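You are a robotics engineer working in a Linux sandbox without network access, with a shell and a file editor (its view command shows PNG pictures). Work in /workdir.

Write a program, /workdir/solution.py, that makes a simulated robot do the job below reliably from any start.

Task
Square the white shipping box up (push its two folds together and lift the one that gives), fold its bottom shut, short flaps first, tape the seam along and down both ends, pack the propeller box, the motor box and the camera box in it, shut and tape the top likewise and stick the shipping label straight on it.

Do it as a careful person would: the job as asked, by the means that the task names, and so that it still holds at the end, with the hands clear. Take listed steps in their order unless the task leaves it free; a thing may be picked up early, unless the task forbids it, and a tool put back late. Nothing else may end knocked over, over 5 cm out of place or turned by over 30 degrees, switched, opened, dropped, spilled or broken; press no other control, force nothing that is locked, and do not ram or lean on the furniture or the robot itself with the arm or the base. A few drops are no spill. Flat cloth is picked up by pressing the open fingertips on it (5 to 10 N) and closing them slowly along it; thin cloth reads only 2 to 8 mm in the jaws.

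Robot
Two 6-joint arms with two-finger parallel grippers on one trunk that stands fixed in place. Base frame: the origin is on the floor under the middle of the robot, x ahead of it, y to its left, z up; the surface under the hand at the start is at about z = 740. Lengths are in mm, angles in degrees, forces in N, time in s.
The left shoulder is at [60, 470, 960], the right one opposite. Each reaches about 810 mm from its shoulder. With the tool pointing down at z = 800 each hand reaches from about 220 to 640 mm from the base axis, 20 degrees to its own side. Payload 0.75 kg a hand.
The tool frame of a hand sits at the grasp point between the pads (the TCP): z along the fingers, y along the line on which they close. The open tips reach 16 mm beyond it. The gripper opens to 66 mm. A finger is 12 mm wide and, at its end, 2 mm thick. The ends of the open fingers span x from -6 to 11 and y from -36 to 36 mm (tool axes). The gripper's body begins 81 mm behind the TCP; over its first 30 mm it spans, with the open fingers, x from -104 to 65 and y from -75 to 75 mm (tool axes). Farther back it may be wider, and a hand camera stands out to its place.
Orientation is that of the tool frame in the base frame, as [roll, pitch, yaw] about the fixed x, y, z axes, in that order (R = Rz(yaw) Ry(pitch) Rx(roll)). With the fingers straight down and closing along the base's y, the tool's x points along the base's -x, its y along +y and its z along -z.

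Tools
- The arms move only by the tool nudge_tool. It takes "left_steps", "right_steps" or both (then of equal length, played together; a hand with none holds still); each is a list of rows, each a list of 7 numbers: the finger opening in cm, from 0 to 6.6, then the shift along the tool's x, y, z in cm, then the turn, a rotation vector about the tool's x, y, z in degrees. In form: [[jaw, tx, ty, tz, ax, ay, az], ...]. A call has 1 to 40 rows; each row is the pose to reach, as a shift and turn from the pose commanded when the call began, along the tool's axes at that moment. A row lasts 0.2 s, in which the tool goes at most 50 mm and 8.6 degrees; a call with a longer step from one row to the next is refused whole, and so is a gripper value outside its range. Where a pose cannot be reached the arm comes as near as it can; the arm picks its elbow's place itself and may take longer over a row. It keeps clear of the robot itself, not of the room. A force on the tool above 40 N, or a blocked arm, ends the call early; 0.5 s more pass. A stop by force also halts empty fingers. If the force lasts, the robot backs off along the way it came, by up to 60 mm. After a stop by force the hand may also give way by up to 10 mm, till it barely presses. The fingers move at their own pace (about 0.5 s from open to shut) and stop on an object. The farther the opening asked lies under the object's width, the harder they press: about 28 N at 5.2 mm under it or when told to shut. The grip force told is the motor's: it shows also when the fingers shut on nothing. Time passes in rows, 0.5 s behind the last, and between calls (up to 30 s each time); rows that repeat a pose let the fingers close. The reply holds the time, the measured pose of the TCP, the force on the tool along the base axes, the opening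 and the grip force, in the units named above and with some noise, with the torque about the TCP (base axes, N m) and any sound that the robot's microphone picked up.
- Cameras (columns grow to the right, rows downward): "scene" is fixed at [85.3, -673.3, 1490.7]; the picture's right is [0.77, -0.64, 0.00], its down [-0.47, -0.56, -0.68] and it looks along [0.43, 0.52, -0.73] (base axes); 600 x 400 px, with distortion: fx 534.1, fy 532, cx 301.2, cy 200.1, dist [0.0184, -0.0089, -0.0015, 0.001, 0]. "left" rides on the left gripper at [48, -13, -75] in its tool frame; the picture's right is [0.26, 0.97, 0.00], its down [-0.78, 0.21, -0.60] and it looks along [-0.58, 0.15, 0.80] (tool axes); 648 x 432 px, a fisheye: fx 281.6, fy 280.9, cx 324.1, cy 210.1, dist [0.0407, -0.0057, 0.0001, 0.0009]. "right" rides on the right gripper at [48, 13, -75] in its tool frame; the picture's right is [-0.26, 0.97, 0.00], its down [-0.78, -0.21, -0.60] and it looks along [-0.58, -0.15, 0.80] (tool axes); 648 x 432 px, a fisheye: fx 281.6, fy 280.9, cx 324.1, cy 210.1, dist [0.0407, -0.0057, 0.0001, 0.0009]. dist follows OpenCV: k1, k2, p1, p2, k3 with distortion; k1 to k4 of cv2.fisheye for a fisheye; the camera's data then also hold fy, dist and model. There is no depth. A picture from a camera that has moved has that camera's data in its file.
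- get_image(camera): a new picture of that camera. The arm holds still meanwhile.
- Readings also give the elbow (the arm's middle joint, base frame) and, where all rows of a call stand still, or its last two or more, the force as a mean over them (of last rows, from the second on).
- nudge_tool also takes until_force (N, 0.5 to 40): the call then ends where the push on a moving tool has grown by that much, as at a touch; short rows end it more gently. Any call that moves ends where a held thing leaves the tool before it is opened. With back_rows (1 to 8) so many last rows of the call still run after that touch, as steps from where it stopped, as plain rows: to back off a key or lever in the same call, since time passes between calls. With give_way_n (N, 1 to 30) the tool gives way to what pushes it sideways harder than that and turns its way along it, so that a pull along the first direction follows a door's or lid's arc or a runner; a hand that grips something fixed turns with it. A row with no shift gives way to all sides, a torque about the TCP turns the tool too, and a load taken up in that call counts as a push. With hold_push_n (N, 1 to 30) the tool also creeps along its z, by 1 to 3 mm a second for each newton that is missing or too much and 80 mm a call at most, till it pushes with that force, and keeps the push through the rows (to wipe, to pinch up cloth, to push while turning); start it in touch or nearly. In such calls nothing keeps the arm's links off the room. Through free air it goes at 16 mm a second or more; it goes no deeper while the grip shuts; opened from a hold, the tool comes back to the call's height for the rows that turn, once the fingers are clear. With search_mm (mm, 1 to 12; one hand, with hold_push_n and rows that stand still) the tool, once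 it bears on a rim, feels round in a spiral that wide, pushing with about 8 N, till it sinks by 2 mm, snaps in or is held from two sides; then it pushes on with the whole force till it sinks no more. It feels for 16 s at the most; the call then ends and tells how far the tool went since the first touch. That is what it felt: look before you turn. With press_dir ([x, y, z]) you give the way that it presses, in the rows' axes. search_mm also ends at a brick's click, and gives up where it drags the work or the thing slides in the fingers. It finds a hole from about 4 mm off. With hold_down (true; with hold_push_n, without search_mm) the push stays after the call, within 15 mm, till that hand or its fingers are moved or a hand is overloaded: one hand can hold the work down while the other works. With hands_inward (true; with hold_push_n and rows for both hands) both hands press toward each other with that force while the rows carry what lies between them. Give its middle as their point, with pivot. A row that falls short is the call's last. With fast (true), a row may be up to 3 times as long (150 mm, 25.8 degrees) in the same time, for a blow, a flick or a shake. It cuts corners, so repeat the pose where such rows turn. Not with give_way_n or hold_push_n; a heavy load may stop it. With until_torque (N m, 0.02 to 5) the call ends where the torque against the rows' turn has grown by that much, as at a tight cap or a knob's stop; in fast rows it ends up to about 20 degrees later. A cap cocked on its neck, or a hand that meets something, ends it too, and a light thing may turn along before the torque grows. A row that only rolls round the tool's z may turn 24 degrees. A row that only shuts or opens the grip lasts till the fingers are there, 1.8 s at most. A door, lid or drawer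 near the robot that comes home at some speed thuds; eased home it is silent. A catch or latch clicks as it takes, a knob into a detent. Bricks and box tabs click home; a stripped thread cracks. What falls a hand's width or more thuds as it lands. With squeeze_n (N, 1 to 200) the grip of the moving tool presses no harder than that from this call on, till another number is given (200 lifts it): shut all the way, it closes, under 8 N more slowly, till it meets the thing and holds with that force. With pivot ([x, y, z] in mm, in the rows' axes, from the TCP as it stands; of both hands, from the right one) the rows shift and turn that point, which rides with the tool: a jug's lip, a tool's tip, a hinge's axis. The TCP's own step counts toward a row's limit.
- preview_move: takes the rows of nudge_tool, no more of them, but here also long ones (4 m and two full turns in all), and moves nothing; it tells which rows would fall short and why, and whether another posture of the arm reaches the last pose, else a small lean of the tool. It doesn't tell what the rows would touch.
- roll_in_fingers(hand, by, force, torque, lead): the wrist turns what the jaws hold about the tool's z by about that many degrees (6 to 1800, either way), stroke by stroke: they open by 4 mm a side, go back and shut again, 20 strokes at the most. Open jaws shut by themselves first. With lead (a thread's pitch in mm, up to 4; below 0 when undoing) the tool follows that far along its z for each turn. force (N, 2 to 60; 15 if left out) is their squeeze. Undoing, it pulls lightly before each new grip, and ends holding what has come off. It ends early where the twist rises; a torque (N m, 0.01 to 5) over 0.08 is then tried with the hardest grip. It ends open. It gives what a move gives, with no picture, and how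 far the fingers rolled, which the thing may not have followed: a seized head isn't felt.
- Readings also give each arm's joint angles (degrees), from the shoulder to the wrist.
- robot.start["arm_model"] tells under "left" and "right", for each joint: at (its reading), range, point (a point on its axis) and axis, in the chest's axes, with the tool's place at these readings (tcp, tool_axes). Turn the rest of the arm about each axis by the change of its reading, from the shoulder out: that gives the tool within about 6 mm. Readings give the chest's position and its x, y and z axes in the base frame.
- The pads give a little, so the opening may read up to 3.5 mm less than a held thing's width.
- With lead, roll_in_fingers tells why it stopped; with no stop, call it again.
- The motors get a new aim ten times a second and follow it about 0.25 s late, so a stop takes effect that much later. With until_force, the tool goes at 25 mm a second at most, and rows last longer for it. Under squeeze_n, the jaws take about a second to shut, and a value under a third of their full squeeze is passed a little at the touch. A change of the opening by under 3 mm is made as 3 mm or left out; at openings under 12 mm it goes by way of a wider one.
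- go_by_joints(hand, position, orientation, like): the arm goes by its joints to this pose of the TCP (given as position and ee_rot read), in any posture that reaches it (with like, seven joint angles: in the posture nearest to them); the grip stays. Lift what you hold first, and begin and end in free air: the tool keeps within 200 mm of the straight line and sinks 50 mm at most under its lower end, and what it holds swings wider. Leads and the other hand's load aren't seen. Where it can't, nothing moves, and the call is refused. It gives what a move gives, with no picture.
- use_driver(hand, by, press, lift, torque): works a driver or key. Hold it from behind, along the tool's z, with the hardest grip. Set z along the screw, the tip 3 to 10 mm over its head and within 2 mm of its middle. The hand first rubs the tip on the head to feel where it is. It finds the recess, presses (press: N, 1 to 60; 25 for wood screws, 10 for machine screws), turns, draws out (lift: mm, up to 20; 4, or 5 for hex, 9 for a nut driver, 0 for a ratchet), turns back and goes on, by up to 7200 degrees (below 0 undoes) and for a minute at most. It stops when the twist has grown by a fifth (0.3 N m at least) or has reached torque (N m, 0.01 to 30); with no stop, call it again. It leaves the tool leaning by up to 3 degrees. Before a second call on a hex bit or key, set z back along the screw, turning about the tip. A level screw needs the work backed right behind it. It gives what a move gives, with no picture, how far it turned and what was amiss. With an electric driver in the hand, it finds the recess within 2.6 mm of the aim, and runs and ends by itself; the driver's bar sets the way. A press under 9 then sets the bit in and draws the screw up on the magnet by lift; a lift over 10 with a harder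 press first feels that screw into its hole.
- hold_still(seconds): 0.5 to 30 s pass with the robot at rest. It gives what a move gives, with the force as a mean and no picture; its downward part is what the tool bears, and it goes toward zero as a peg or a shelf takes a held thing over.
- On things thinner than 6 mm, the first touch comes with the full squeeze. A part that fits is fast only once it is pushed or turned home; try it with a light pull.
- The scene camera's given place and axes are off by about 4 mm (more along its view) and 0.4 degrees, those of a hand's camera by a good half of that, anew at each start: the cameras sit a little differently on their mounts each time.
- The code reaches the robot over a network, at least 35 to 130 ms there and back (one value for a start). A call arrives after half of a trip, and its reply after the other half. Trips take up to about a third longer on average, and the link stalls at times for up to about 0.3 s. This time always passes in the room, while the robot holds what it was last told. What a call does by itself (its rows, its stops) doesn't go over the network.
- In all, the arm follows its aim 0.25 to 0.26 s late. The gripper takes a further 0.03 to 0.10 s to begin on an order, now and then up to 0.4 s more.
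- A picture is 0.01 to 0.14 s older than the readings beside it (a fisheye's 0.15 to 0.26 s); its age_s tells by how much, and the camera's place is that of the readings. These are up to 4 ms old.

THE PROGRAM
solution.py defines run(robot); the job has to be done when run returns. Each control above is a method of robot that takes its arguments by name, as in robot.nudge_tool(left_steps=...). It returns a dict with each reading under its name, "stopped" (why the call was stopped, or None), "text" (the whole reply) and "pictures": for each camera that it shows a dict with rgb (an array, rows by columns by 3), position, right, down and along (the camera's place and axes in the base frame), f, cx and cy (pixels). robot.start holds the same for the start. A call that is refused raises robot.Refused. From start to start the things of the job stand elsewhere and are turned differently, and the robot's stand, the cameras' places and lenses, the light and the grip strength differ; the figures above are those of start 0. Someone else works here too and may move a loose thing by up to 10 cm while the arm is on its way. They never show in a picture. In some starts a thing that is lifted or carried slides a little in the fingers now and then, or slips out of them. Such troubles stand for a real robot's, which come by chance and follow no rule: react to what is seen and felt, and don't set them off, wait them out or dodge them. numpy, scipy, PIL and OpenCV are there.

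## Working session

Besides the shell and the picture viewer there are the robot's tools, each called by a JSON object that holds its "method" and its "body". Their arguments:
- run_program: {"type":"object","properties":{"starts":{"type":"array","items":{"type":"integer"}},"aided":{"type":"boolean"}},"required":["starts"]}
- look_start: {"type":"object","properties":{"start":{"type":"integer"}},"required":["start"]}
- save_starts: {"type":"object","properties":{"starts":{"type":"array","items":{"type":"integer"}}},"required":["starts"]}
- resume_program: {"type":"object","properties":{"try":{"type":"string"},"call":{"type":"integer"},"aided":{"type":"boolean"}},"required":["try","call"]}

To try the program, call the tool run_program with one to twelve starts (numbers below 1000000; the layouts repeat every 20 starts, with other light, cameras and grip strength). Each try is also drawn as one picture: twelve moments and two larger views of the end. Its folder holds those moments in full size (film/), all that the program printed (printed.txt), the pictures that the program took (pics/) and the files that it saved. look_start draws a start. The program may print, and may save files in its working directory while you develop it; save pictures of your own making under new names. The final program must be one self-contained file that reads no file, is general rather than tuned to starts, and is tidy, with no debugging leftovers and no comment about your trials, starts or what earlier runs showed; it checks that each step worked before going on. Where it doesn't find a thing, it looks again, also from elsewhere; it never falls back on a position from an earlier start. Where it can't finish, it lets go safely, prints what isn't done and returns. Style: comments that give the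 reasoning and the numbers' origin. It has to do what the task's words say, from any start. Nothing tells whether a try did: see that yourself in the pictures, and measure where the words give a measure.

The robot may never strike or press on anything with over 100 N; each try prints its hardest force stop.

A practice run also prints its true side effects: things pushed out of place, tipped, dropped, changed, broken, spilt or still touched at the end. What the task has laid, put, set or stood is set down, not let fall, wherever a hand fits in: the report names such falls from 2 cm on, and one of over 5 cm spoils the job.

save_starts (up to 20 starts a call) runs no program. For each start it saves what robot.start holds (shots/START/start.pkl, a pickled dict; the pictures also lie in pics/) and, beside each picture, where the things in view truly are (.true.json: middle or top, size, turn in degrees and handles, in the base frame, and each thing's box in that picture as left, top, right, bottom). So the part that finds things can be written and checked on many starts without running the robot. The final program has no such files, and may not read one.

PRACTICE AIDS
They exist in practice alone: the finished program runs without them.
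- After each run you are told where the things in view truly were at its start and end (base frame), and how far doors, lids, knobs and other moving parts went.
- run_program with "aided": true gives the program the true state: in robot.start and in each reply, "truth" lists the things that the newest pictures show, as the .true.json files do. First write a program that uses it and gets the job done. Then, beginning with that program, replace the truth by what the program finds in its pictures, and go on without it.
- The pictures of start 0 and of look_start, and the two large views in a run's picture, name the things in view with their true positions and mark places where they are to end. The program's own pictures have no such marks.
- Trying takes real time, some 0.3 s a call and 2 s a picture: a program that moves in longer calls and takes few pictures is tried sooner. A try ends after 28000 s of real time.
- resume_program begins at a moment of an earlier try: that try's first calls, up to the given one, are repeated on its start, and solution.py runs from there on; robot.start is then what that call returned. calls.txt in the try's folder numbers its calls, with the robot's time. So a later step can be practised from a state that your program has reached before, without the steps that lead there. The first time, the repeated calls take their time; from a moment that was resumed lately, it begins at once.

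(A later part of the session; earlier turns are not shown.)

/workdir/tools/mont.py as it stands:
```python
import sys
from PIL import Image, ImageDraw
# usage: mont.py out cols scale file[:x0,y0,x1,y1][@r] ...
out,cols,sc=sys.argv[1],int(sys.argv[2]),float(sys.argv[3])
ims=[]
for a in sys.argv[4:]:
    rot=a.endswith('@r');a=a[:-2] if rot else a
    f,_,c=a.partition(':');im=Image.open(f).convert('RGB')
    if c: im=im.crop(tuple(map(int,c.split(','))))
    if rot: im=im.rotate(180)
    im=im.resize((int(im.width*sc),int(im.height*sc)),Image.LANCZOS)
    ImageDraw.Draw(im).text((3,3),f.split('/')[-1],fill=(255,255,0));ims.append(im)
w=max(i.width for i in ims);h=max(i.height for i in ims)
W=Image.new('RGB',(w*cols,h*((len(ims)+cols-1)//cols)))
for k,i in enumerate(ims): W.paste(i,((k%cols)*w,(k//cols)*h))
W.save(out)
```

{"method": "run_program", "body": {"starts": [250,251,252,253,254,255,256,257,258,259]}}

```text
start 250: the program ran to its end; ended at 1359 s after 752 calls; force stops 0; side effects: none; picture: runs/191_start250/film.png
truly, at the start (base frame, mm): white shipping box middle [383.0, -180.0, 742.0], turned -90.0 degrees; propeller box middle [393.0, 55.0, 755.0], turned -88.0 degrees; white shipping box inside top [338.0, -180.0, 818.0], turned -90.0 degrees; motor box middle [300.0, 5.0, 760.0], turned -86.0 degrees; camera box middle [284.0, 125.0, 757.0], turned -41.0 degrees; shipping label middle [515.0, 85.0, 815.0], turned -90.0 degrees; white shipping box back wall middle [383.0, -330.0, 751.0], turned to 178.0 degrees (shut 90.0, open 0.0); white shipping box back top flap middle [472.0, -330.0, 751.0], turned to 0.0 degrees (shut 90.0, open 0.0); white shipping box left wall middle [383.0, -145.0, 748.0], turned to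 2.0 degrees (shut 90.0, open 0.0); white shipping box back bottom flap middle [294.0, -330.0, 751.0], turned to 0.0 degrees (shut 90.0, open 0.0); white shipping box right wall middle [383.0, -365.0, 744.0], turned to 2.0 degrees (shut 90.0, open 0.0); white shipping box front top flap middle [472.0, -180.0, 742.0], turned to 0.0 degrees (shut 90.0, open 0.0); white shipping box front bottom flap middle [294.0, -180.0, 742.0], turned to 0.0 degrees (shut 90.0, open 0.0); white shipping box left top flap middle [468.0, -145.0, 748.0], turned to 0.0 degrees (shut 90.0, open 0.0); white shipping box left bottom flap middle [298.0, -145.0, 748.0], turned to 0.0 degrees (shut 90.0, open 0.0); white shipping box right top flap middle [468.0, -365.0, 744.0], turned to -0.0 degrees (shut 90.0, open 0.0)
truly, at the end (base frame, mm): white shipping box middle [339.0, -159.0, 792.0], turned 138.0 degrees; shipping label middle [409.0, -75.0, 845.0], turned -131.0 degrees; nose camera middle [281.0, 480.0, 750.0], turned -90.0 degrees; green clip-in battery middle [380.0, 447.0, 754.0], turned -90.0 degrees; blue tape gun middle [419.0, -565.0, 769.0], turned 11.0 degrees; purple flight controller middle [280.0, 550.0, 745.0], turned -90.0 degrees; top plate middle [383.0, 540.0, 747.0], turned -90.0 degrees; white shipping box front top flap middle [364.0, -131.0, 843.0], turned to 90.2 degrees (shut 90.0, open 0.0); speed controller deck middle [325.0, 660.0, 752.0], turned -90.0 degrees; white shipping box left top flap middle [442.0, -150.0, 839.0], turned to 89.9 degrees (shut 90.0, open 0.0); red trainer propeller middle [531.0, 500.0, 750.0], turned 0.0 degrees
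truly, parts that move: white shipping box back wall turns from 90 (shut) to 0 (open) degrees: 178 at the start, 48.4 to 178 on the way, 92.5 at the end; white shipping box back top flap turns from 90 (shut) to 0 (open) degrees: 0 at the start, -66.2 to 90.4 on the way, 90.2 at the end; white shipping box left wall turns from 90 (shut) to 0 (open) degrees: 2 at the start, 2 to 131.6 on the way, 87.5 at the end; white shipping box back bottom flap turns from 90 (shut) to 0 (open) degrees: 0 at the start, -1.7 to 90.5 on the way, 90 at the end; white shipping box right wall turns from 90 (shut) to 0 (open) degrees: 2 at the start, 2 to 131.6 on the way, 87.5 at the end; white shipping box front top flap turns from 90 (shut) to 0 (open) degrees: 0 at the start, -66.1 to 90.4 on the way, 90.2 at the end; white shipping box front bottom flap turns from 90 (shut) to 0 (open) degrees: 0 at the start, -1.5 to 90.5 on the way, 90 at the end; white shipping box left top flap turns from 90 (shut) to 0 (open) degrees: 0 at the start, 0 to 145 on the way, 89.9 at the end
The box is packed, taped and labelled.

start 251: the program ran to its end; ended at 1287 s after 776 calls; force stops 0; side effects: none; picture: runs/191_start251/film.png
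truly, at the start (base frame, mm): white shipping box middle [385.0, -73.0, 742.0], turned -92.0 degrees; propeller box middle [470.0, 112.0, 755.0], turned -1.0 degrees; white shipping box inside top [340.0, -72.0, 818.0], turned -92.0 degrees; motor box middle [461.0, 289.0, 760.0], turned -112.0 degrees; camera box middle [367.0, 239.0, 757.0], turned 75.0 degrees; shipping label middle [556.0, 244.0, 815.0], turned -102.0 degrees; white shipping box front bottom flap middle [296.0, -70.0, 742.0], turned to 0.0 degrees (shut 90.0, open 0.0); white shipping box left bottom flap middle [301.0, -35.0, 748.0], turned to 0.0 degrees (shut 90.0, open 0.0); white shipping box left wall middle [386.0, -38.0, 748.0], turned to 2.0 degrees (shut 90.0, open 0.0); white shipping box back bottom flap middle [289.0, -219.0, 751.0], turned to 0.0 degrees (shut 90.0, open 0.0); white shipping box back wall middle [378.0, -223.0, 751.0], turned to 178.0 degrees (shut 90.0, open 0.0); white shipping box right bottom flap middle [292.0, -255.0, 744.0], turned to -0.0 degrees (shut 90.0, open 0.0); white shipping box right wall middle [377.0, -258.0, 744.0], turned to 2.0 degrees (shut 90.0, open 0.0); white shipping box left top flap middle [471.0, -42.0, 748.0], turned to 0.0 degrees (shut 90.0, open 0.0); white shipping box front top flap middle [473.0, -77.0, 742.0], turned to 0.0 degrees (shut 90.0, open 0.0); white shipping box back top flap middle [467.0, -227.0, 751.0], turned to 0.0 degrees (shut 90.0, open 0.0)
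truly, at the end (base frame, mm): white shipping box middle [334.0, -159.0, 793.0], turned 138.0 degrees; shipping label middle [409.0, -78.0, 845.0], turned -132.0 degrees; nose camera middle [331.0, 580.0, 750.0], turned -90.0 degrees; green clip-in battery middle [430.0, 547.0, 754.0], turned -90.0 degrees; white shipping box front top flap middle [360.0, -130.0, 843.0], turned to 90.2 degrees (shut 90.0, open 0.0); purple flight controller middle [330.0, 650.0, 745.0], turned -90.0 degrees; white shipping box left top flap middle [437.0, -149.0, 839.0], turned to 90.0 degrees (shut 90.0, open 0.0); blue tape gun middle [552.0, -452.0, 769.0], turned 3.0 degrees
truly, parts that move: white shipping box front bottom flap turns from 90 (shut) to 0 (open) degrees: 0 at the start, -1.5 to 90.4 on the way, 90 at the end; white shipping box left bottom flap turns from 90 (shut) to 0 (open) degrees: 0 at the start, -1 to 152.6 on the way, 89.7 at the end; white shipping box left wall turns from 90 (shut) to 0 (open) degrees: 2 at the start, 2 to 131.4 on the way, 87.5 at the end; white shipping box back bottom flap turns from 90 (shut) to 0 (open) degrees: 0 at the start, -1.5 to 90.4 on the way, 90 at the end; white shipping box back wall turns from 90 (shut) to 0 (open) degrees: 178 at the start, 48.6 to 178 on the way, 92.5 at the end; white shipping box right bottom flap turns from 90 (shut) to 0 (open) degrees: -0 at the start, -2.1 to 153.9 on the way, 89.7 at the end; white shipping box right wall turns from 90 (shut) to 0 (open) degrees: 2 at the start, 2 to 131.4 on the way, 87.5 at the end; white shipping box left top flap turns from 90 (shut) to 0 (open) degrees: 0 at the start, -0.5 to 152.8 on the way, 90 at the end
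The box is packed, taped and labelled.

start 252: the program ran to its end; ended at 213 s after 102 calls; force stops 0; side effects: none; picture: runs/191_start252/film.png
truly, at the start (base frame, mm): white shipping box middle [426.0, -163.0, 742.0], turned -102.0 degrees; propeller box middle [340.0, 55.0, 755.0], turned -86.0 degrees; white shipping box inside top [382.0, -153.0, 818.0], turned -102.0 degrees; motor box middle [247.0, -7.0, 760.0], turned 165.0 degrees; camera box middle [247.0, 118.0, 757.0], turned -103.0 degrees; shipping label middle [432.0, 171.0, 815.0], turned -105.0 degrees; label feeder middle [458.0, 164.0, 777.0], turned -105.0 degrees; white shipping box left bottom flap middle [350.0, -111.0, 748.0], turned to 0.0 degrees (shut 90.0, open 0.0); white shipping box front bottom flap middle [339.0, -144.0, 742.0], turned to 0.0 degrees (shut 90.0, open 0.0); white shipping box back bottom flap middle [308.0, -291.0, 751.0], turned to 0.0 degrees (shut 90.0, open 0.0); white shipping box left wall middle [433.0, -128.0, 748.0], turned to 2.0 degrees (shut 90.0, open 0.0); white shipping box back wall middle [395.0, -309.0, 751.0], turned to 178.0 degrees (shut 90.0, open 0.0); white shipping box right bottom flap middle [304.0, -326.0, 744.0], turned to -0.0 degrees (shut 90.0, open 0.0); white shipping box right wall middle [388.0, -344.0, 744.0], turned to 2.0 degrees (shut 90.0, open 0.0); white shipping box left top flap middle [516.0, -146.0, 748.0], turned to 0.0 degrees (shut 90.0, open 0.0); white shipping box front top flap middle [513.0, -181.0, 742.0], turned to 0.0 degrees (shut 90.0, open 0.0)
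truly, at the end (base frame, mm): white shipping box middle [426.0, -163.0, 742.0], turned -102.0 degrees; propeller box middle [340.0, 55.0, 755.0], turned -86.0 degrees; white shipping box inside top [382.0, -153.0, 818.0], turned -102.0 degrees; motor box middle [247.0, -7.0, 760.0], turned 165.0 degrees; camera box middle [247.0, 118.0, 757.0], turned -103.0 degrees; shipping label middle [432.0, 171.0, 815.0], turned -105.0 degrees; nose camera middle [232.0, 480.0, 750.0], turned -90.0 degrees; green clip-in battery middle [330.0, 447.0, 754.0], turned -90.0 degrees; blue tape gun middle [409.0, -563.0, 769.0], turned 2.0 degrees; white shipping box right bottom flap middle [304.0, -326.0, 744.0], turned to -0.0 degrees (shut 90.0, open 0.0); purple flight controller middle [230.0, 550.0, 745.0], turned -90.0 degrees; top plate middle [333.0, 540.0, 747.0], turned -90.0 degrees; white shipping box right wall middle [388.0, -344.0, 744.0], turned to 2.0 degrees (shut 90.0, open 0.0); white shipping box back bottom flap middle [308.0, -291.0, 751.0], turned to 0.0 degrees (shut 90.0, open 0.0); white shipping box back wall middle [395.0, -309.0, 751.0], turned to 178.0 degrees (shut 90.0, open 0.0); white shipping box right top flap middle [471.0, -361.0, 744.0], turned to -0.0 degrees (shut 90.0, open 0.0)
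truly, parts that move: white shipping box left bottom flap turns from 90 (shut) to 0 (open) degrees: 0 at the start, 0 to 0 on the way, 0 at the end; white shipping box front bottom flap turns from 90 (shut) to 0 (open) degrees: 0 at the start, 0 to 0 on the way, 0 at the end; white shipping box back bottom flap turns from 90 (shut) to 0 (open) degrees: 0 at the start, 0 to 0 on the way, 0 at the end; white shipping box left wall turns from 90 (shut) to 0 (open) degrees: 2 at the start, 2 to 2 on the way, 2 at the end; white shipping box back wall turns from 90 (shut) to 0 (open) degrees: 178 at the start, 178 to 178 on the way, 178 at the end; white shipping box right bottom flap turns from 90 (shut) to 0 (open) degrees: -0 at the start, -0 to -0 on the way, -0 at the end; white shipping box right wall turns from 90 (shut) to 0 (open) degrees: 2 at the start, 2 to 2 on the way, 2 at the end; white shipping box left top flap turns from 90 (shut) to 0 (open) degrees: 0 at the start, 0 to 0 on the way, 0 at the end
Giving up: cannot find the label. Not done: everything.

start 253: the program ran to its end; ended at 1661 s after 932 calls; force stops 7, the hardest at 53 N; side effects: none; picture: runs/191_start253/film.png
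truly, at the start (base frame, mm): white shipping box middle [433.0, -180.0, 742.0], turned -90.0 degrees; propeller box middle [443.0, 55.0, 755.0], turned -88.0 degrees; white shipping box inside top [388.0, -180.0, 818.0], turned -90.0 degrees; motor box middle [368.0, 25.0, 760.0], turned -45.0 degrees; camera box middle [364.0, 189.0, 757.0], turned 174.0 degrees; shipping label middle [565.0, 85.0, 815.0], turned -90.0 degrees; white shipping box left bottom flap middle [348.0, -145.0, 748.0], turned to 0.0 degrees (shut 90.0, open 0.0); white shipping box front bottom flap middle [344.0, -180.0, 742.0], turned to 0.0 degrees (shut 90.0, open 0.0); white shipping box left wall middle [433.0, -145.0, 748.0], turned to 2.0 degrees (shut 90.0, open 0.0); white shipping box back bottom flap middle [344.0, -330.0, 751.0], turned to 0.0 degrees (shut 90.0, open 0.0); white shipping box back wall middle [433.0, -330.0, 751.0], turned to 178.0 degrees (shut 90.0, open 0.0); white shipping box left top flap middle [518.0, -145.0, 748.0], turned to 0.0 degrees (shut 90.0, open 0.0); white shipping box right bottom flap middle [348.0, -365.0, 744.0], turned to -0.0 degrees (shut 90.0, open 0.0); white shipping box front top flap middle [522.0, -180.0, 742.0], turned to 0.0 degrees (shut 90.0, open 0.0); white shipping box right wall middle [433.0, -365.0, 744.0], turned to 2.0 degrees (shut 90.0, open 0.0); white shipping box back top flap middle [522.0, -330.0, 751.0], turned to 0.0 degrees (shut 90.0, open 0.0)
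truly, at the end (base frame, mm): white shipping box middle [332.0, -163.0, 793.0], turned 138.0 degrees; shipping label middle [406.0, -84.0, 845.0], turned -132.0 degrees; nose camera middle [332.0, 480.0, 750.0], turned -90.0 degrees; purple flight controller middle [330.0, 550.0, 745.0], turned -90.0 degrees; green clip-in battery middle [430.0, 447.0, 754.0], turned -90.0 degrees; blue tape gun middle [468.0, -563.0, 769.0], turned 10.0 degrees; top plate middle [433.0, 540.0, 747.0], turned -90.0 degrees; white shipping box front top flap middle [358.0, -135.0, 843.0], turned to 90.2 degrees (shut 90.0, open 0.0); white shipping box left top flap middle [436.0, -155.0, 839.0], turned to 89.9 degrees (shut 90.0, open 0.0); speed controller deck middle [375.0, 660.0, 752.0], turned -90.0 degrees
truly, parts that move: white shipping box left bottom flap turns from 90 (shut) to 0 (open) degrees: 0 at the start, -1.4 to 152.9 on the way, 89.7 at the end; white shipping box front bottom flap turns from 90 (shut) to 0 (open) degrees: 0 at the start, -1.5 to 90.3 on the way, 90 at the end; white shipping box left wall turns from 90 (shut) to 0 (open) degrees: 2 at the start, 2 to 130.7 on the way, 88.4 at the end; white shipping box back bottom flap turns from 90 (shut) to 0 (open) degrees: 0 at the start, -1.5 to 90.3 on the way, 90 at the end; white shipping box back wall turns from 90 (shut) to 0 (open) degrees: 178 at the start, 49.3 to 178 on the way, 91.6 at the end; white shipping box left top flap turns from 90 (shut) to 0 (open) degrees: 0 at the start, -0.4 to 150.8 on the way, 89.9 at the end; white shipping box right bottom flap turns from 90 (shut) to 0 (open) degrees: -0 at the start, -0 to 151.7 on the way, 89.7 at the end; white shipping box front top flap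 turns from 90 (shut) to 0 (open) degrees: 0 at the start, -68.2 to 90.3 on the way, 90.2 at the end
While trying to open the flat box: the propeller box seems to have been moved.
While trying to open the flat box: the propeller box seems to have been moved.
While trying to open the flat box: stopped in row 10 (left hand): the force on the tool passed its limit at 44 N (the readings are from after the stop); the commanded pose is now the measured one.
While trying to open the flat box: stopped in row 13 (left hand): the force on the tool passed its limit at 45 N (the readings are from after the stop); the commanded pose is now the measured one.
While trying to open the flat box: a hand met something.
While trying to tape the top: the tape gun has left the fingers.
The box is packed, taped and labelled.

start 254: the program ran to its end; ended at 1257 s after 715 calls; force stops 0; side effects: none; picture: runs/191_start254/film.png
truly, at the start (base frame, mm): white shipping box middle [430.0, -138.0, 742.0], turned -109.0 degrees; propeller box middle [443.0, 187.0, 755.0], turned -87.0 degrees; white shipping box inside top [388.0, -123.0, 818.0], turned -109.0 degrees; motor box middle [370.0, 142.0, 760.0], turned -103.0 degrees; camera box middle [352.0, 234.0, 757.0], turned -54.0 degrees; shipping label middle [584.0, 155.0, 815.0], turned -101.0 degrees; white shipping box left bottom flap middle [362.0, -77.0, 748.0], turned to 0.0 degrees (shut 90.0, open 0.0); white shipping box front bottom flap middle [347.0, -109.0, 742.0], turned to 0.0 degrees (shut 90.0, open 0.0); white shipping box left wall middle [442.0, -105.0, 748.0], turned to 2.0 degrees (shut 90.0, open 0.0); white shipping box back bottom flap middle [297.0, -250.0, 751.0],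 turned to 0.0 degrees (shut 90.0, open 0.0); white shipping box back wall middle [381.0, -280.0, 751.0], turned to 178.0 degrees (shut 90.0, open 0.0); white shipping box left top flap middle [522.0, -133.0, 748.0], turned to 0.0 degrees (shut 90.0, open 0.0); white shipping box front top flap middle [514.0, -168.0, 742.0], turned to 0.0 degrees (shut 90.0, open 0.0); white shipping box back top flap middle [465.0, -309.0, 751.0], turned to 0.0 degrees (shut 90.0, open 0.0)
truly, at the end (base frame, mm): white shipping box middle [329.0, -168.0, 793.0], turned 138.0 degrees; shipping label middle [404.0, -91.0, 845.0], turned -132.0 degrees; nose camera middle [332.0, 580.0, 750.0], turned -90.0 degrees; blue tape gun middle [483.0, -512.0, 769.0], turned -4.0 degrees; green clip-in battery middle [430.0, 547.0, 754.0], turned -90.0 degrees; white shipping box front top flap middle [355.0, -140.0, 843.0], turned to 90.1 degrees (shut 90.0, open 0.0); purple flight controller middle [330.0, 650.0, 745.0], turned -90.0 degrees; white shipping box left top flap middle [432.0, -160.0, 839.0], turned to 89.9 degrees (shut 90.0, open 0.0)
truly, parts that move: white shipping box left bottom flap turns from 90 (shut) to 0 (open) degrees: 0 at the start, -0.7 to 154.6 on the way, 89.7 at the end; white shipping box front bottom flap turns from 90 (shut) to 0 (open) degrees: 0 at the start, -1.1 to 90.6 on the way, 90 at the end; white shipping box left wall turns from 90 (shut) to 0 (open) degrees: 2 at the start, 2 to 130.9 on the way, 87.6 at the end; white shipping box back bottom flap turns from 90 (shut) to 0 (open) degrees: 0 at the start, -1.5 to 90.5 on the way, 90 at the end; white shipping box back wall turns from 90 (shut) to 0 (open) degrees: 178 at the start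, 49.1 to 178 on the way, 92.4 at the end; white shipping box left top flap turns from 90 (shut) to 0 (open) degrees: 0 at the start, -0.5 to 152 on the way, 89.9 at the end; white shipping box front top flap turns from 90 (shut) to 0 (open) degrees: 0 at the start, -67.2 to 90.3 on the way, 90.1 at the end; white shipping box back top flap turns from 90 (shut) to 0 (open) degrees: 0 at the start, -61.5 to 90.3 on the way, 90.2 at the end
The box is packed, taped and labelled.

start 255: the program ran to its end; ended at 1799 s after 947 calls; force stops 0; side effects: none; picture: runs/191_start255/film.png
truly, at the start (base frame, mm): white shipping box middle [363.0, -177.0, 742.0], turned -84.0 degrees; propeller box middle [348.0, 50.0, 755.0], turned -148.0 degrees; white shipping box inside top [318.0, -181.0, 818.0], turned -84.0 degrees; motor box middle [378.0, 251.0, 760.0], turned 81.0 degrees; camera box middle [276.0, 218.0, 757.0], turned 157.0 degrees; shipping label middle [519.0, 150.0, 815.0], turned -69.0 degrees; white shipping box left wall middle [359.0, -142.0, 748.0], turned to 2.0 degrees (shut 90.0, open 0.0); white shipping box back wall middle [377.0, -326.0, 751.0], turned to 178.0 degrees (shut 90.0, open 0.0); white shipping box left bottom flap middle [275.0, -150.0, 748.0], turned to 0.0 degrees (shut 90.0, open 0.0); white shipping box front bottom flap middle [274.0, -186.0, 742.0], turned to 0.0 degrees (shut 90.0, open 0.0); white shipping box left top flap middle [444.0, -134.0, 748.0], turned to 0.0 degrees (shut 90.0, open 0.0); white shipping box front top flap middle [451.0, -168.0, 742.0], turned to 0.0 degrees (shut 90.0, open 0.0); white shipping box back bottom flap middle [289.0, -335.0, 751.0], turned to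 0.0 degrees (shut 90.0, open 0.0); white shipping box back top flap middle [466.0, -317.0, 751.0], turned to 0.0 degrees (shut 90.0, open 0.0); white shipping box right wall middle [381.0, -361.0, 744.0], turned to 2.0 degrees (shut 90.0, open 0.0); white shipping box right bottom flap middle [296.0, -369.0, 744.0], turned to -0.0 degrees (shut 90.0, open 0.0)
truly, at the end (base frame, mm): white shipping box middle [337.0, -164.0, 792.0], turned 138.0 degrees; shipping label middle [408.0, -82.0, 845.0], turned -132.0 degrees; nose camera middle [282.0, 530.0, 750.0], turned -90.0 degrees; green clip-in battery middle [380.0, 497.0, 754.0], turned -90.0 degrees; purple flight controller middle [280.0, 600.0, 745.0], turned -90.0 degrees; blue tape gun middle [494.0, -487.0, 769.0], turned 6.0 degrees; top plate middle [383.0, 590.0, 747.0], turned -90.0 degrees; white shipping box front top flap middle [363.0, -136.0, 843.0], turned to 90.2 degrees (shut 90.0, open 0.0); white shipping box left top flap middle [440.0, -155.0, 839.0], turned to 89.9 degrees (shut 90.0, open 0.0); red trainer propeller middle [531.0, 550.0, 750.0], turned 0.0 degrees
truly, parts that move: white shipping box left wall turns from 90 (shut) to 0 (open) degrees: 2 at the start, 2 to 131.1 on the way, 87.4 at the end; white shipping box back wall turns from 90 (shut) to 0 (open) degrees: 178 at the start, 48.9 to 178 on the way, 92.6 at the end; white shipping box left bottom flap turns from 90 (shut) to 0 (open) degrees: 0 at the start, -1.7 to 155.5 on the way, 89.7 at the end; white shipping box front bottom flap turns from 90 (shut) to 0 (open) degrees: 0 at the start, -1.5 to 90.5 on the way, 90 at the end; white shipping box left top flap turns from 90 (shut) to 0 (open) degrees: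 0 at the start, -0.1 to 154.1 on the way, 89.9 at the end; white shipping box front top flap turns from 90 (shut) to 0 (open) degrees: 0 at the start, -64.4 to 90.4 on the way, 90.2 at the end; white shipping box back bottom flap turns from 90 (shut) to 0 (open) degrees: 0 at the start, -1.5 to 90.5 on the way, 90 at the end; white shipping box back top flap turns from 90 (shut) to 0 (open) degrees: 0 at the start, -65.1 to 90.3 on the way, 90.2 at the end
While trying to tape the top: the tape gun has left the fingers.
While trying to put the tape gun back: no room to take the tape gun.
While trying to put the tape gun back: no room to take the tape gun.
While trying to put the tape gun back: no room to take the tape gun.
The box is packed, taped and labelled.

start 256: the program ran to its end; ended at 1341 s after 767 calls; force stops 0; side effects: none; picture: runs/191_start256/film.png
truly, at the start (base frame, mm): white shipping box middle [268.0, -135.0, 742.0], turned -85.0 degrees; propeller box middle [319.0, 203.0, 755.0], turned 20.0 degrees; white shipping box inside top [224.0, -139.0, 818.0], turned -85.0 degrees; motor box middle [366.0, 47.0, 760.0], turned -63.0 degrees; camera box middle [246.0, 84.0, 757.0], turned -117.0 degrees; shipping label middle [539.0, 61.0, 815.0], turned -104.0 degrees; white shipping box left top flap middle [349.0, -91.0, 748.0], turned to 0.0 degrees (shut 90.0, open 0.0); white shipping box left wall middle [265.0, -100.0, 748.0], turned to 2.0 degrees (shut 90.0, open 0.0); white shipping box front top flap middle [356.0, -126.0, 742.0], turned to 0.0 degrees (shut 90.0, open 0.0); label feeder middle [564.0, 54.0, 777.0], turned -104.0 degrees; white shipping box back top flap middle [371.0, -275.0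, 751.0], turned to 0.0 degrees (shut 90.0, open 0.0); white shipping box back wall middle [282.0, -284.0, 751.0], turned to 178.0 degrees (shut 90.0, open 0.0); white shipping box left bottom flap middle [180.0, -108.0, 748.0], turned to 0.0 degrees (shut 90.0, open 0.0); white shipping box front bottom flap middle [179.0, -143.0, 742.0], turned to 0.0 degrees (shut 90.0, open 0.0); white shipping box right top flap middle [370.0, -311.0, 744.0], turned to -0.0 degrees (shut 90.0, open 0.0); white shipping box right wall middle [286.0, -319.0, 744.0], turned to 2.0 degrees (shut 90.0, open 0.0)
truly, at the end (base frame, mm): white shipping box middle [336.0, -145.0, 793.0], turned 127.0 degrees; shipping label middle [424.0, -79.0, 845.0], turned -143.0 degrees; green clip-in battery middle [330.0, 447.0, 754.0], turned -90.0 degrees; nose camera middle [232.0, 480.0, 750.0], turned -90.0 degrees; blue tape gun middle [368.0, -603.0, 769.0], turned 6.0 degrees; purple flight controller middle [230.0, 550.0, 745.0], turned -90.0 degrees; top plate middle [333.0, 540.0, 747.0], turned -90.0 degrees; red trainer propeller middle [481.0, 500.0, 750.0], turned 0.0 degrees; speed controller deck middle [275.0, 660.0, 752.0], turned -90.0 degrees; white shipping box left top flap middle [440.0, -157.0, 839.0], turned to 89.8 degrees (shut 90.0, open 0.0); white shipping box front top flap middle [367.0, -122.0, 843.0], turned to 90.1 degrees (shut 90.0, open 0.0)
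truly, parts that move: white shipping box left top flap turns from 90 (shut) to 0 (open) degrees: 0 at the start, -0.6 to 144.7 on the way, 89.8 at the end; white shipping box left wall turns from 90 (shut) to 0 (open) degrees: 2 at the start, 2 to 130.8 on the way, 88.6 at the end; white shipping box front top flap turns from 90 (shut) to 0 (open) degrees: 0 at the start, -65.8 to 90.3 on the way, 90.1 at the end; white shipping box back top flap turns from 90 (shut) to 0 (open) degrees: 0 at the start, -63.7 to 90.3 on the way, 90.1 at the end; white shipping box back wall turns from 90 (shut) to 0 (open) degrees: 178 at the start, 49.2 to 178 on the way, 91.4 at the end; white shipping box left bottom flap turns from 90 (shut) to 0 (open) degrees: 0 at the start, -1.3 to 155.7 on the way, 89.7 at the end; white shipping box front bottom flap turns from 90 (shut) to 0 (open) degrees: 0 at the start, -1.5 to 90.4 on the way, 90 at the end; white shipping box right top flap turns from 90 (shut) to 0 (open) degrees: -0 at the start, -0.7 to 152.5 on the way, 89.8 at the end
The box is packed, taped and labelled.

start 257: the program ran to its end; ended at 1374 s after 816 calls; force stops 0; side effects: none; picture: runs/191_start257/film.png
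truly, at the start (base frame, mm): white shipping box middle [424.0, -123.0, 742.0], turned -94.0 degrees; propeller box middle [468.0, 99.0, 755.0], turned -77.0 degrees; white shipping box inside top [379.0, -120.0, 818.0], turned -94.0 degrees; motor box middle [343.0, 87.0, 760.0], turned 97.0 degrees; camera box middle [447.0, 239.0, 757.0], turned 53.0 degrees; shipping label middle [559.0, 136.0, 815.0], turned -85.0 degrees; white shipping box back bottom flap middle [326.0, -267.0, 751.0], turned to 0.0 degrees (shut 90.0, open 0.0); white shipping box front bottom flap middle [335.0, -117.0, 742.0], turned to 0.0 degrees (shut 90.0, open 0.0); white shipping box left bottom flap middle [341.0, -83.0, 748.0], turned to 0.0 degrees (shut 90.0, open 0.0); white shipping box back wall middle [415.0, -273.0, 751.0], turned to 178.0 degrees (shut 90.0, open 0.0); white shipping box right bottom flap middle [328.0, -302.0, 744.0], turned to -0.0 degrees (shut 90.0, open 0.0); white shipping box left wall middle [426.0, -88.0, 748.0], turned to 2.0 degrees (shut 90.0, open 0.0); white shipping box right wall middle [412.0, -308.0, 744.0], turned to 2.0 degrees (shut 90.0, open 0.0); label feeder middle [585.0, 138.0, 777.0], turned -85.0 degrees; white shipping box left top flap middle [511.0, -93.0, 748.0], turned to 0.0 degrees (shut 90.0, open 0.0); white shipping box back top flap middle [503.0, -278.0, 751.0], turned to 0.0 degrees (shut 90.0, open 0.0)
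truly, at the end (base frame, mm): white shipping box middle [335.0, -163.0, 792.0], turned 137.0 degrees; shipping label middle [408.0, -83.0, 845.0], turned -132.0 degrees; nose camera middle [332.0, 530.0, 750.0], turned -90.0 degrees; blue tape gun middle [455.0, -495.0, 769.0], turned 11.0 degrees; green clip-in battery middle [430.0, 497.0, 754.0], turned -90.0 degrees; purple flight controller middle [330.0, 600.0, 745.0], turned -90.0 degrees; white shipping box front top flap middle [361.0, -135.0, 843.0], turned to 90.2 degrees (shut 90.0, open 0.0); white shipping box left top flap middle [438.0, -156.0, 839.0], turned to 89.9 degrees (shut 90.0, open 0.0); top plate middle [433.0, 590.0, 747.0], turned -90.0 degrees
truly, parts that move: white shipping box back bottom flap turns from 90 (shut) to 0 (open) degrees: 0 at the start, -1.1 to 90.3 on the way, 90 at the end; white shipping box front bottom flap turns from 90 (shut) to 0 (open) degrees: 0 at the start, 0 to 90.3 on the way, 90 at the end; white shipping box left bottom flap turns from 90 (shut) to 0 (open) degrees: 0 at the start, -0.7 to 151.9 on the way, 89.7 at the end; white shipping box back wall turns from 90 (shut) to 0 (open) degrees: 178 at the start, 49.1 to 178 on the way, 92.5 at the end; white shipping box right bottom flap turns from 90 (shut) to 0 (open) degrees: -0 at the start, -0.9 to 154.4 on the way, 89.7 at the end; white shipping box left wall turns from 90 (shut) to 0 (open) degrees: 2 at the start, 2 to 130.9 on the way, 87.5 at the end; white shipping box right wall turns from 90 (shut) to 0 (open) degrees: 2 at the start, 2 to 130.9 on the way, 87.5 at the end; white shipping box left top flap turns from 90 (shut) to 0 (open) degrees: 0 at the start, -0.8 to 154.1 on the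 way, 89.9 at the end
The box is packed, taped and labelled.

start 258: the program ran to its end; ended at 1436 s after 825 calls; force stops 0; side effects: none; picture: runs/191_start258/film.png
truly, at the start (base frame, mm): white shipping box middle [330.0, -228.0, 742.0], turned -108.0 degrees; propeller box middle [343.0, -44.0, 755.0], turned 21.0 degrees; white shipping box inside top [287.0, -214.0, 818.0], turned -108.0 degrees; motor box middle [221.0, -29.0, 760.0], turned 99.0 degrees; camera box middle [371.0, 141.0, 757.0], turned 17.0 degrees; shipping label middle [495.0, 66.0, 815.0], turned -55.0 degrees; label feeder middle [516.0, 81.0, 777.0], turned -55.0 degrees; white shipping box back top flap middle [368.0, -398.0, 751.0], turned to 0.0 degrees (shut 90.0, open 0.0); white shipping box back wall middle [284.0, -371.0, 751.0], turned to 178.0 degrees (shut 90.0, open 0.0); white shipping box front top flap middle [414.0, -255.0, 742.0], turned to 0.0 degrees (shut 90.0, open 0.0); white shipping box left top flap middle [421.0, -221.0, 748.0], turned to 0.0 degrees (shut 90.0, open 0.0); white shipping box left wall middle [340.0, -194.0, 748.0], turned to 2.0 degrees (shut 90.0, open 0.0); white shipping box left bottom flap middle [259.0, -168.0, 748.0], turned to 0.0 degrees (shut 90.0, open 0.0); white shipping box back bottom flap middle [199.0, -343.0, 751.0], turned to 0.0 degrees (shut 90.0, open 0.0); white shipping box front bottom flap middle [245.0, -201.0, 742.0], turned to 0.0 degrees (shut 90.0, open 0.0); leaflet middle [667.0, -277.0, 873.0], turned -104.0 degrees
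truly, at the end (base frame, mm): white shipping box middle [352.0, -203.0, 793.0], turned 127.0 degrees; shipping label middle [437.0, -136.0, 845.0], turned -143.0 degrees; green clip-in battery middle [330.0, 447.0, 754.0], turned -90.0 degrees; nose camera middle [231.0, 480.0, 750.0], turned -90.0 degrees; purple flight controller middle [230.0, 550.0, 745.0], turned -90.0 degrees; top plate middle [333.0, 540.0, 747.0], turned -90.0 degrees; blue tape gun middle [435.0, -590.0, 769.0], turned 0.0 degrees; white shipping box front top flap middle [383.0, -180.0, 843.0], turned to 90.2 degrees (shut 90.0, open 0.0); white shipping box left top flap middle [455.0, -215.0, 839.0], turned to 90.1 degrees (shut 90.0, open 0.0); red trainer propeller middle [481.0, 500.0, 750.0], turned 0.0 degrees; white shipping box left wall middle [479.0, -244.0, 792.0], turned to 87.4 degrees (shut 90.0, open 0.0); speed controller deck middle [275.0, 660.0, 752.0], turned -90.0 degrees; white shipping box back top flap middle [441.0, -129.0, 843.0], turned to 90.1 degrees (shut 90.0, open 0.0)
truly, parts that move: white shipping box back top flap turns from 90 (shut) to 0 (open) degrees: 0 at the start, -65 to 90.3 on the way, 90.1 at the end; white shipping box back wall turns from 90 (shut) to 0 (open) degrees: 178 at the start, 48.6 to 178 on the way, 92.6 at the end; white shipping box front top flap turns from 90 (shut) to 0 (open) degrees: 0 at the start, -65 to 90.3 on the way, 90.2 at the end; white shipping box left top flap turns from 90 (shut) to 0 (open) degrees: 0 at the start, -0.6 to 152.1 on the way, 90.1 at the end; white shipping box left wall turns from 90 (shut) to 0 (open) degrees: 2 at the start, 2 to 131.4 on the way, 87.4 at the end; white shipping box left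 bottom flap turns from 90 (shut) to 0 (open) degrees: 0 at the start, -0.9 to 154.2 on the way, 89.7 at the end; white shipping box back bottom flap turns from 90 (shut) to 0 (open) degrees: 0 at the start, -0.9 to 90.4 on the way, 90 at the end; white shipping box front bottom flap turns from 90 (shut) to 0 (open) degrees: 0 at the start, 0 to 90.4 on the way, 89.9 at the end
While trying to open the flat box: the motor box seems to have been moved.
The box is packed, taped and labelled.

start 259: the program ran to its end; ended at 1561 s after 909 calls; force stops 0; side effects: none; picture: runs/191_start259/film.png
truly, at the start (base frame, mm): propeller box middle [526.0, 59.0, 755.0], turned 62.0 degrees; white shipping box inside top [444.0, -234.0, 818.0], turned -82.0 degrees; motor box middle [366.0, -2.0, 760.0], turned -138.0 degrees; camera box middle [384.0, 172.0, 757.0], turned 84.0 degrees; shipping label middle [635.0, 107.0, 815.0], turned -82.0 degrees; white shipping box left bottom flap middle [399.0, -205.0, 748.0], turned to 0.0 degrees (shut 90.0, open 0.0); white shipping box front bottom flap middle [401.0, -240.0, 742.0], turned to 0.0 degrees (shut 90.0, open 0.0); white shipping box left wall middle [483.0, -193.0, 748.0], turned to 2.0 degrees (shut 90.0, open 0.0); white shipping box back bottom flap middle [422.0, -389.0, 751.0], turned to 0.0 degrees (shut 90.0, open 0.0); white shipping box back wall middle [510.0, -376.0, 751.0], turned to 178.0 degrees (shut 90.0, open 0.0); speed controller deck middle [425.0, 660.0, 752.0], turned -90.0 degrees; white shipping box left top flap middle [568.0, -181.0, 748.0], turned to 0.0 degrees (shut 90.0, open 0.0); white shipping box front top flap middle [576.0, -215.0, 742.0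], turned to 0.0 degrees (shut 90.0, open 0.0); white shipping box right bottom flap middle [431.0, -423.0, 744.0], turned to -0.0 degrees (shut 90.0, open 0.0); purple flight controller middle [380.0, 550.0, 745.0], turned -90.0 degrees; gold thumb nut middle [375.0, 781.0, 747.0], turned -90.0 degrees
truly, at the end (base frame, mm): white shipping box middle [377.0, -125.0, 793.0], turned 134.0 degrees; shipping label middle [452.0, -48.0, 845.0], turned -135.0 degrees; nose camera middle [381.0, 480.0, 750.0], turned -90.0 degrees; purple flight controller middle [380.0, 550.0, 745.0], turned -90.0 degrees; green clip-in battery middle [480.0, 447.0, 754.0], turned -90.0 degrees; blue tape gun middle [523.0, -586.0, 769.0], turned 29.0 degrees; top plate middle [483.0, 540.0, 747.0], turned -90.0 degrees
truly, parts that move: white shipping box left bottom flap turns from 90 (shut) to 0 (open) degrees: 0 at the start, -0.5 to 154.3 on the way, 89.7 at the end; white shipping box front bottom flap turns from 90 (shut) to 0 (open) degrees: 0 at the start, -1.5 to 90.3 on the way, 90 at the end; white shipping box left wall turns from 90 (shut) to 0 (open) degrees: 2 at the start, 2 to 132.1 on the way, 88 at the end; white shipping box back bottom flap turns from 90 (shut) to 0 (open) degrees: 0 at the start, -1.5 to 90.3 on the way, 90 at the end; white shipping box back wall turns from 90 (shut) to 0 (open) degrees: 178 at the start, 47.9 to 178 on the way, 92 at the end; white shipping box left top flap turns from 90 (shut) to 0 (open) degrees: 0 at the start, -0.4 to 151.4 on the way, 89.9 at the end; white shipping box front top flap turns from 90 (shut) to 0 (open) degrees: 0 at the start, -63 to 90.4 on the way, 90.2 at the end; white shipping box right bottom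 flap turns from 90 (shut) to 0 (open) degrees: -0 at the start, -1.5 to 150.8 on the way, 89.7 at the end
The box is packed, taped and labelled.
```

```bash
cd /workdir; (python3 tools/verify.py 191 250,251,253,254,255 v/m.png & python3 tools/verify.py 191 256,257,258,259 v/n.png & python3 tools/inside.py 191 250,251,253,254,255,256,257,258,259 v/o.png & python3 tools/mont.py v/p.png 4 0.7 runs/191_start25*/film/11_* & wait) 2>&1 | tail -5; ls runs/191_start252/pics/*.png | wc -l; python3 tools/mont.py v/q.png 5 0.55 $(ls runs/191_start252/pics/*.png | head -25); sed -n 24,95p final/7look.py; sed -n 214,228p final/5things.py; cat /tmp/c.py | head -40
```

```text
ValueError: not enough values to unpack (expected 2, got 1)
256 2 ['368_scene.png', '680_scene.png']
257 2 ['424_scene.png', '751_scene.png']
258 2 ['434_scene.png', '739_scene.png']
259 2 ['458_scene.png', '823_scene.png']
49
class Looker(Mover):
    """Adds the cameras, and with them the knowledge of where the things are."""

    def __init__(self, robot):
        super().__init__(robot)
        self.mounts = {h: inv(arm.told) @ told_pose(robot.start["pictures"][h]) for h, arm in self.arms.items()}
        # How far each camera sits off its given place.
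        self.seats = {"scene": Unknown([4, 4, 6, 0.4, 0.4, 0.4]), **{h: Unknown([2, 2, 3.5, 0.25, 0.25, 0.25]) for h in HANDS}}
        self.wares = [Ware("propeller box", (140, 44, 30), YELLOW, (0, -40, 180, 10, 38)),
                      Ware("motor box", (52, 52, 40), RED, (41, 24, 0, 3, 0)),
                      Ware("camera box", (70, 48, 34), BLUE, (-32, 24, 180, 3, 8))]
        self.box, self.gun, self.label = Box(), Gun(), Label("label")
        self.feeder, self.leaflet = Feeder("label feeder"), Leaflet("leaflet")
        self.mat, self.doubted = None, []

    def shoot(self, camera):
        picture = self.robot.get_image(camera=camera)["pictures"][camera]
        T, seat, arm = told_pose(picture), self.seats[camera], self.arms.get(camera)
        if arm:
            q = arm.q = ik(camera, T @ inv(self.mounts[camera]))
        # The other arm cannot hide what a hand holds from that hand's camera.
        balls = np.vstack([true_balls(a, a.q, a.opening) for a in ([arm] if arm and arm.held else self.arms.values())])
        if arm:
            return Shot(picture, lambda: arm.pose_at(q) @ self.mounts[camera] @ nudged(seat.value), [arm.errors, seat], balls)
        return Shot(picture, lambda: T @ nudged(seat.value), [seat], balls)

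    def others(self, thing):
        return [t for t in self.things if t is not thing]

    def tour(self):
        """Pictures of the whole mat, from all those survey postures that are free."""
        shots = []
        self.travel(**REST)
        for h in HANDS:
            for T in OVERVIEW[h] + [fk(h, q) for q in SURVEY[h]]:
                if not self.things or self.rehearse(self.space(), 20, lambda bot: bot.travel(**{h: T})).room > 20:
                    self.travel(**{h: T})
                    shots.append(self.shoot(h))
            self.travel(**{h: REST[h]})
        return shots + [self.shoot("scene")]

    def survey(self):
        """Finds all things, and from them the errors of the arms and the cameras."""
        self.fixed, shots = UNSEEN_THINGS, []
        errors = [arm.errors for arm in self.arms.values()] + list(self.seats.values())
        things = [*self.wares, self.box, self.gun, self.label]
        for _ in range(2):
            shots += self.tour()
            rough_fit(shots, self.wares, errors)
            # The boxes, which both hands see, correct the arms so far that the rest can be found.
            for group in (things[:4], things):
                for thing in [thing for thing in (*group, self.leaflet) if thing.met < SURE]:
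                    twins = list(seek(shots, thing))
                    for twin in twins:
                        fit(shots, [twin])
                    thing.become(max(twins, key=lambda twin: twin.met))
                fit(shots, group, [self.leaflet], errors)
            missing = [thing.name for thing in things if thing.met < SEEN]
            if not missing:
                break
        else:
            raise GiveUp("cannot find the " + ", ".join(missing))
        fit(shots, [self.leaflet], things, reaches=WIDE)
        self.feeder.where.expect(self.label.where.value)
        self.things = [*things, self.feeder, self.leaflet]
        cells = np.stack(np.meshgrid(np.arange(100, 900, 10), np.arange(-800, 520, 10), TABLE), axis=3)[:, :, 0]
        kinds = np.array([shot.kind_at(shot.pixels(cells.reshape(-1, 3)).reshape(*cells.shape[:2], 2)) for shot in shots])
        green = (kinds == MAT).sum(axis=0) > 1 + 0.5 * (kinds != UNSEEN).sum(axis=0)
        green = cv2.morphologyEx(green.astype(np.uint8), cv2.MORPH_OPEN, np.ones((4, 4), np.uint8))
        self.mat = cv2.convexHull(cells[green > 0][:, :2].astype(np.float32))
        # Other work, all of it low, lies a hand's width beyond both ends of the mat.
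        self.fixed = [block([500, y, TABLE], [1000, 1000, 80]) for y in (self.mat[:, 0, 1].min() - 570, self.mat[:, 0, 1].max() + 570)]
class Label(Thing):
    """The label on its feeder: x points from its free end, which overhangs by 24 mm, to the end that sticks."""

    mass, height, levels = 0.0, TABLE + 75, [(TABLE + 75, WHITE)]
    region, turns = ((330, 750), (-80, 360)), np.arange(-60, 61, 4)
    shapes, own_blocks = [(cuboid([114, 76, 0.2]), WHITE)], [block([0, 0, 0], [114, 76, 4])]


class Feeder(Thing):
    """It is placed by the label on it."""

    height, shapes, own_blocks = TABLE + 37.5, [], [block([26, 0, 0], [118, 120, 75])]


class Leaflet(Thing):
exec(open('/workdir/tools/off.py').read())
import time
J=load('190_start239',445)
D='/workdir/runs/189_start239/pics/'
def pic(n):
    f=glob.glob(D+'%d_*.png'%n)[0][:-4]; p=json.load(open(f+'.json')); p['rgb']=np.array(Image.open(f+'.png').convert('RGB')); p.setdefault('model','pinhole'); return f.split('_')[-1],p
def shots(ns):
    ps=[pic(n) for n in ns]; out=[]
    for c,p in ps:
        if c!='scene': J.arms[c].q=ik(c,told_pose(p)@inv(J.mounts[c])); J.arms[c].opening=66
    for (c,p),n in zip(ps,ns):
        class R:
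            def get_image(s,camera): return {'pictures':{c:p}}
        J.robot=R(); s=J.shoot(c); s.n=n; out.append(s)
    return out
J.wares[2].where.expect([493,200,0]); J.wares[0].where.expect([504,280,0])
box=J.box; box.become(box.at(380,30,45,corner=92.6,stance='on bottom',flaps=[0,0,-28,-28])); J.taped={'on flaps'}
others=J.others(box)
def search(S,tag):
    best=None
    for t in seek(S,box):
        w=t.where.value.copy(); fit(S,[t],others,reaches=WIDE); print(tag,'seed',w,'->',t.where.value,t.flaps.value,'met %.2f'%t.met)
        if not best or t.met>best.met: best=t
    return best
S=shots([613,614,615]); b=search(S,'before'); box.become(b)
S=shots([648,649,650]); b=search(S,'after')
for s0 in ([380,-100,45],[390,-90,60],[370,-80,50],[400,-60,45]):
    t=box.at(*s0); fit(S,[t],others,reaches=WIDE); print('try',s0,t.where.value,'%.2f'%t.met)
    if t.met>b.met: b=t
draw(S,[b],others,out='/workdir/v/p.png')
S=shots([705,706,707]); search(S,'end')
```

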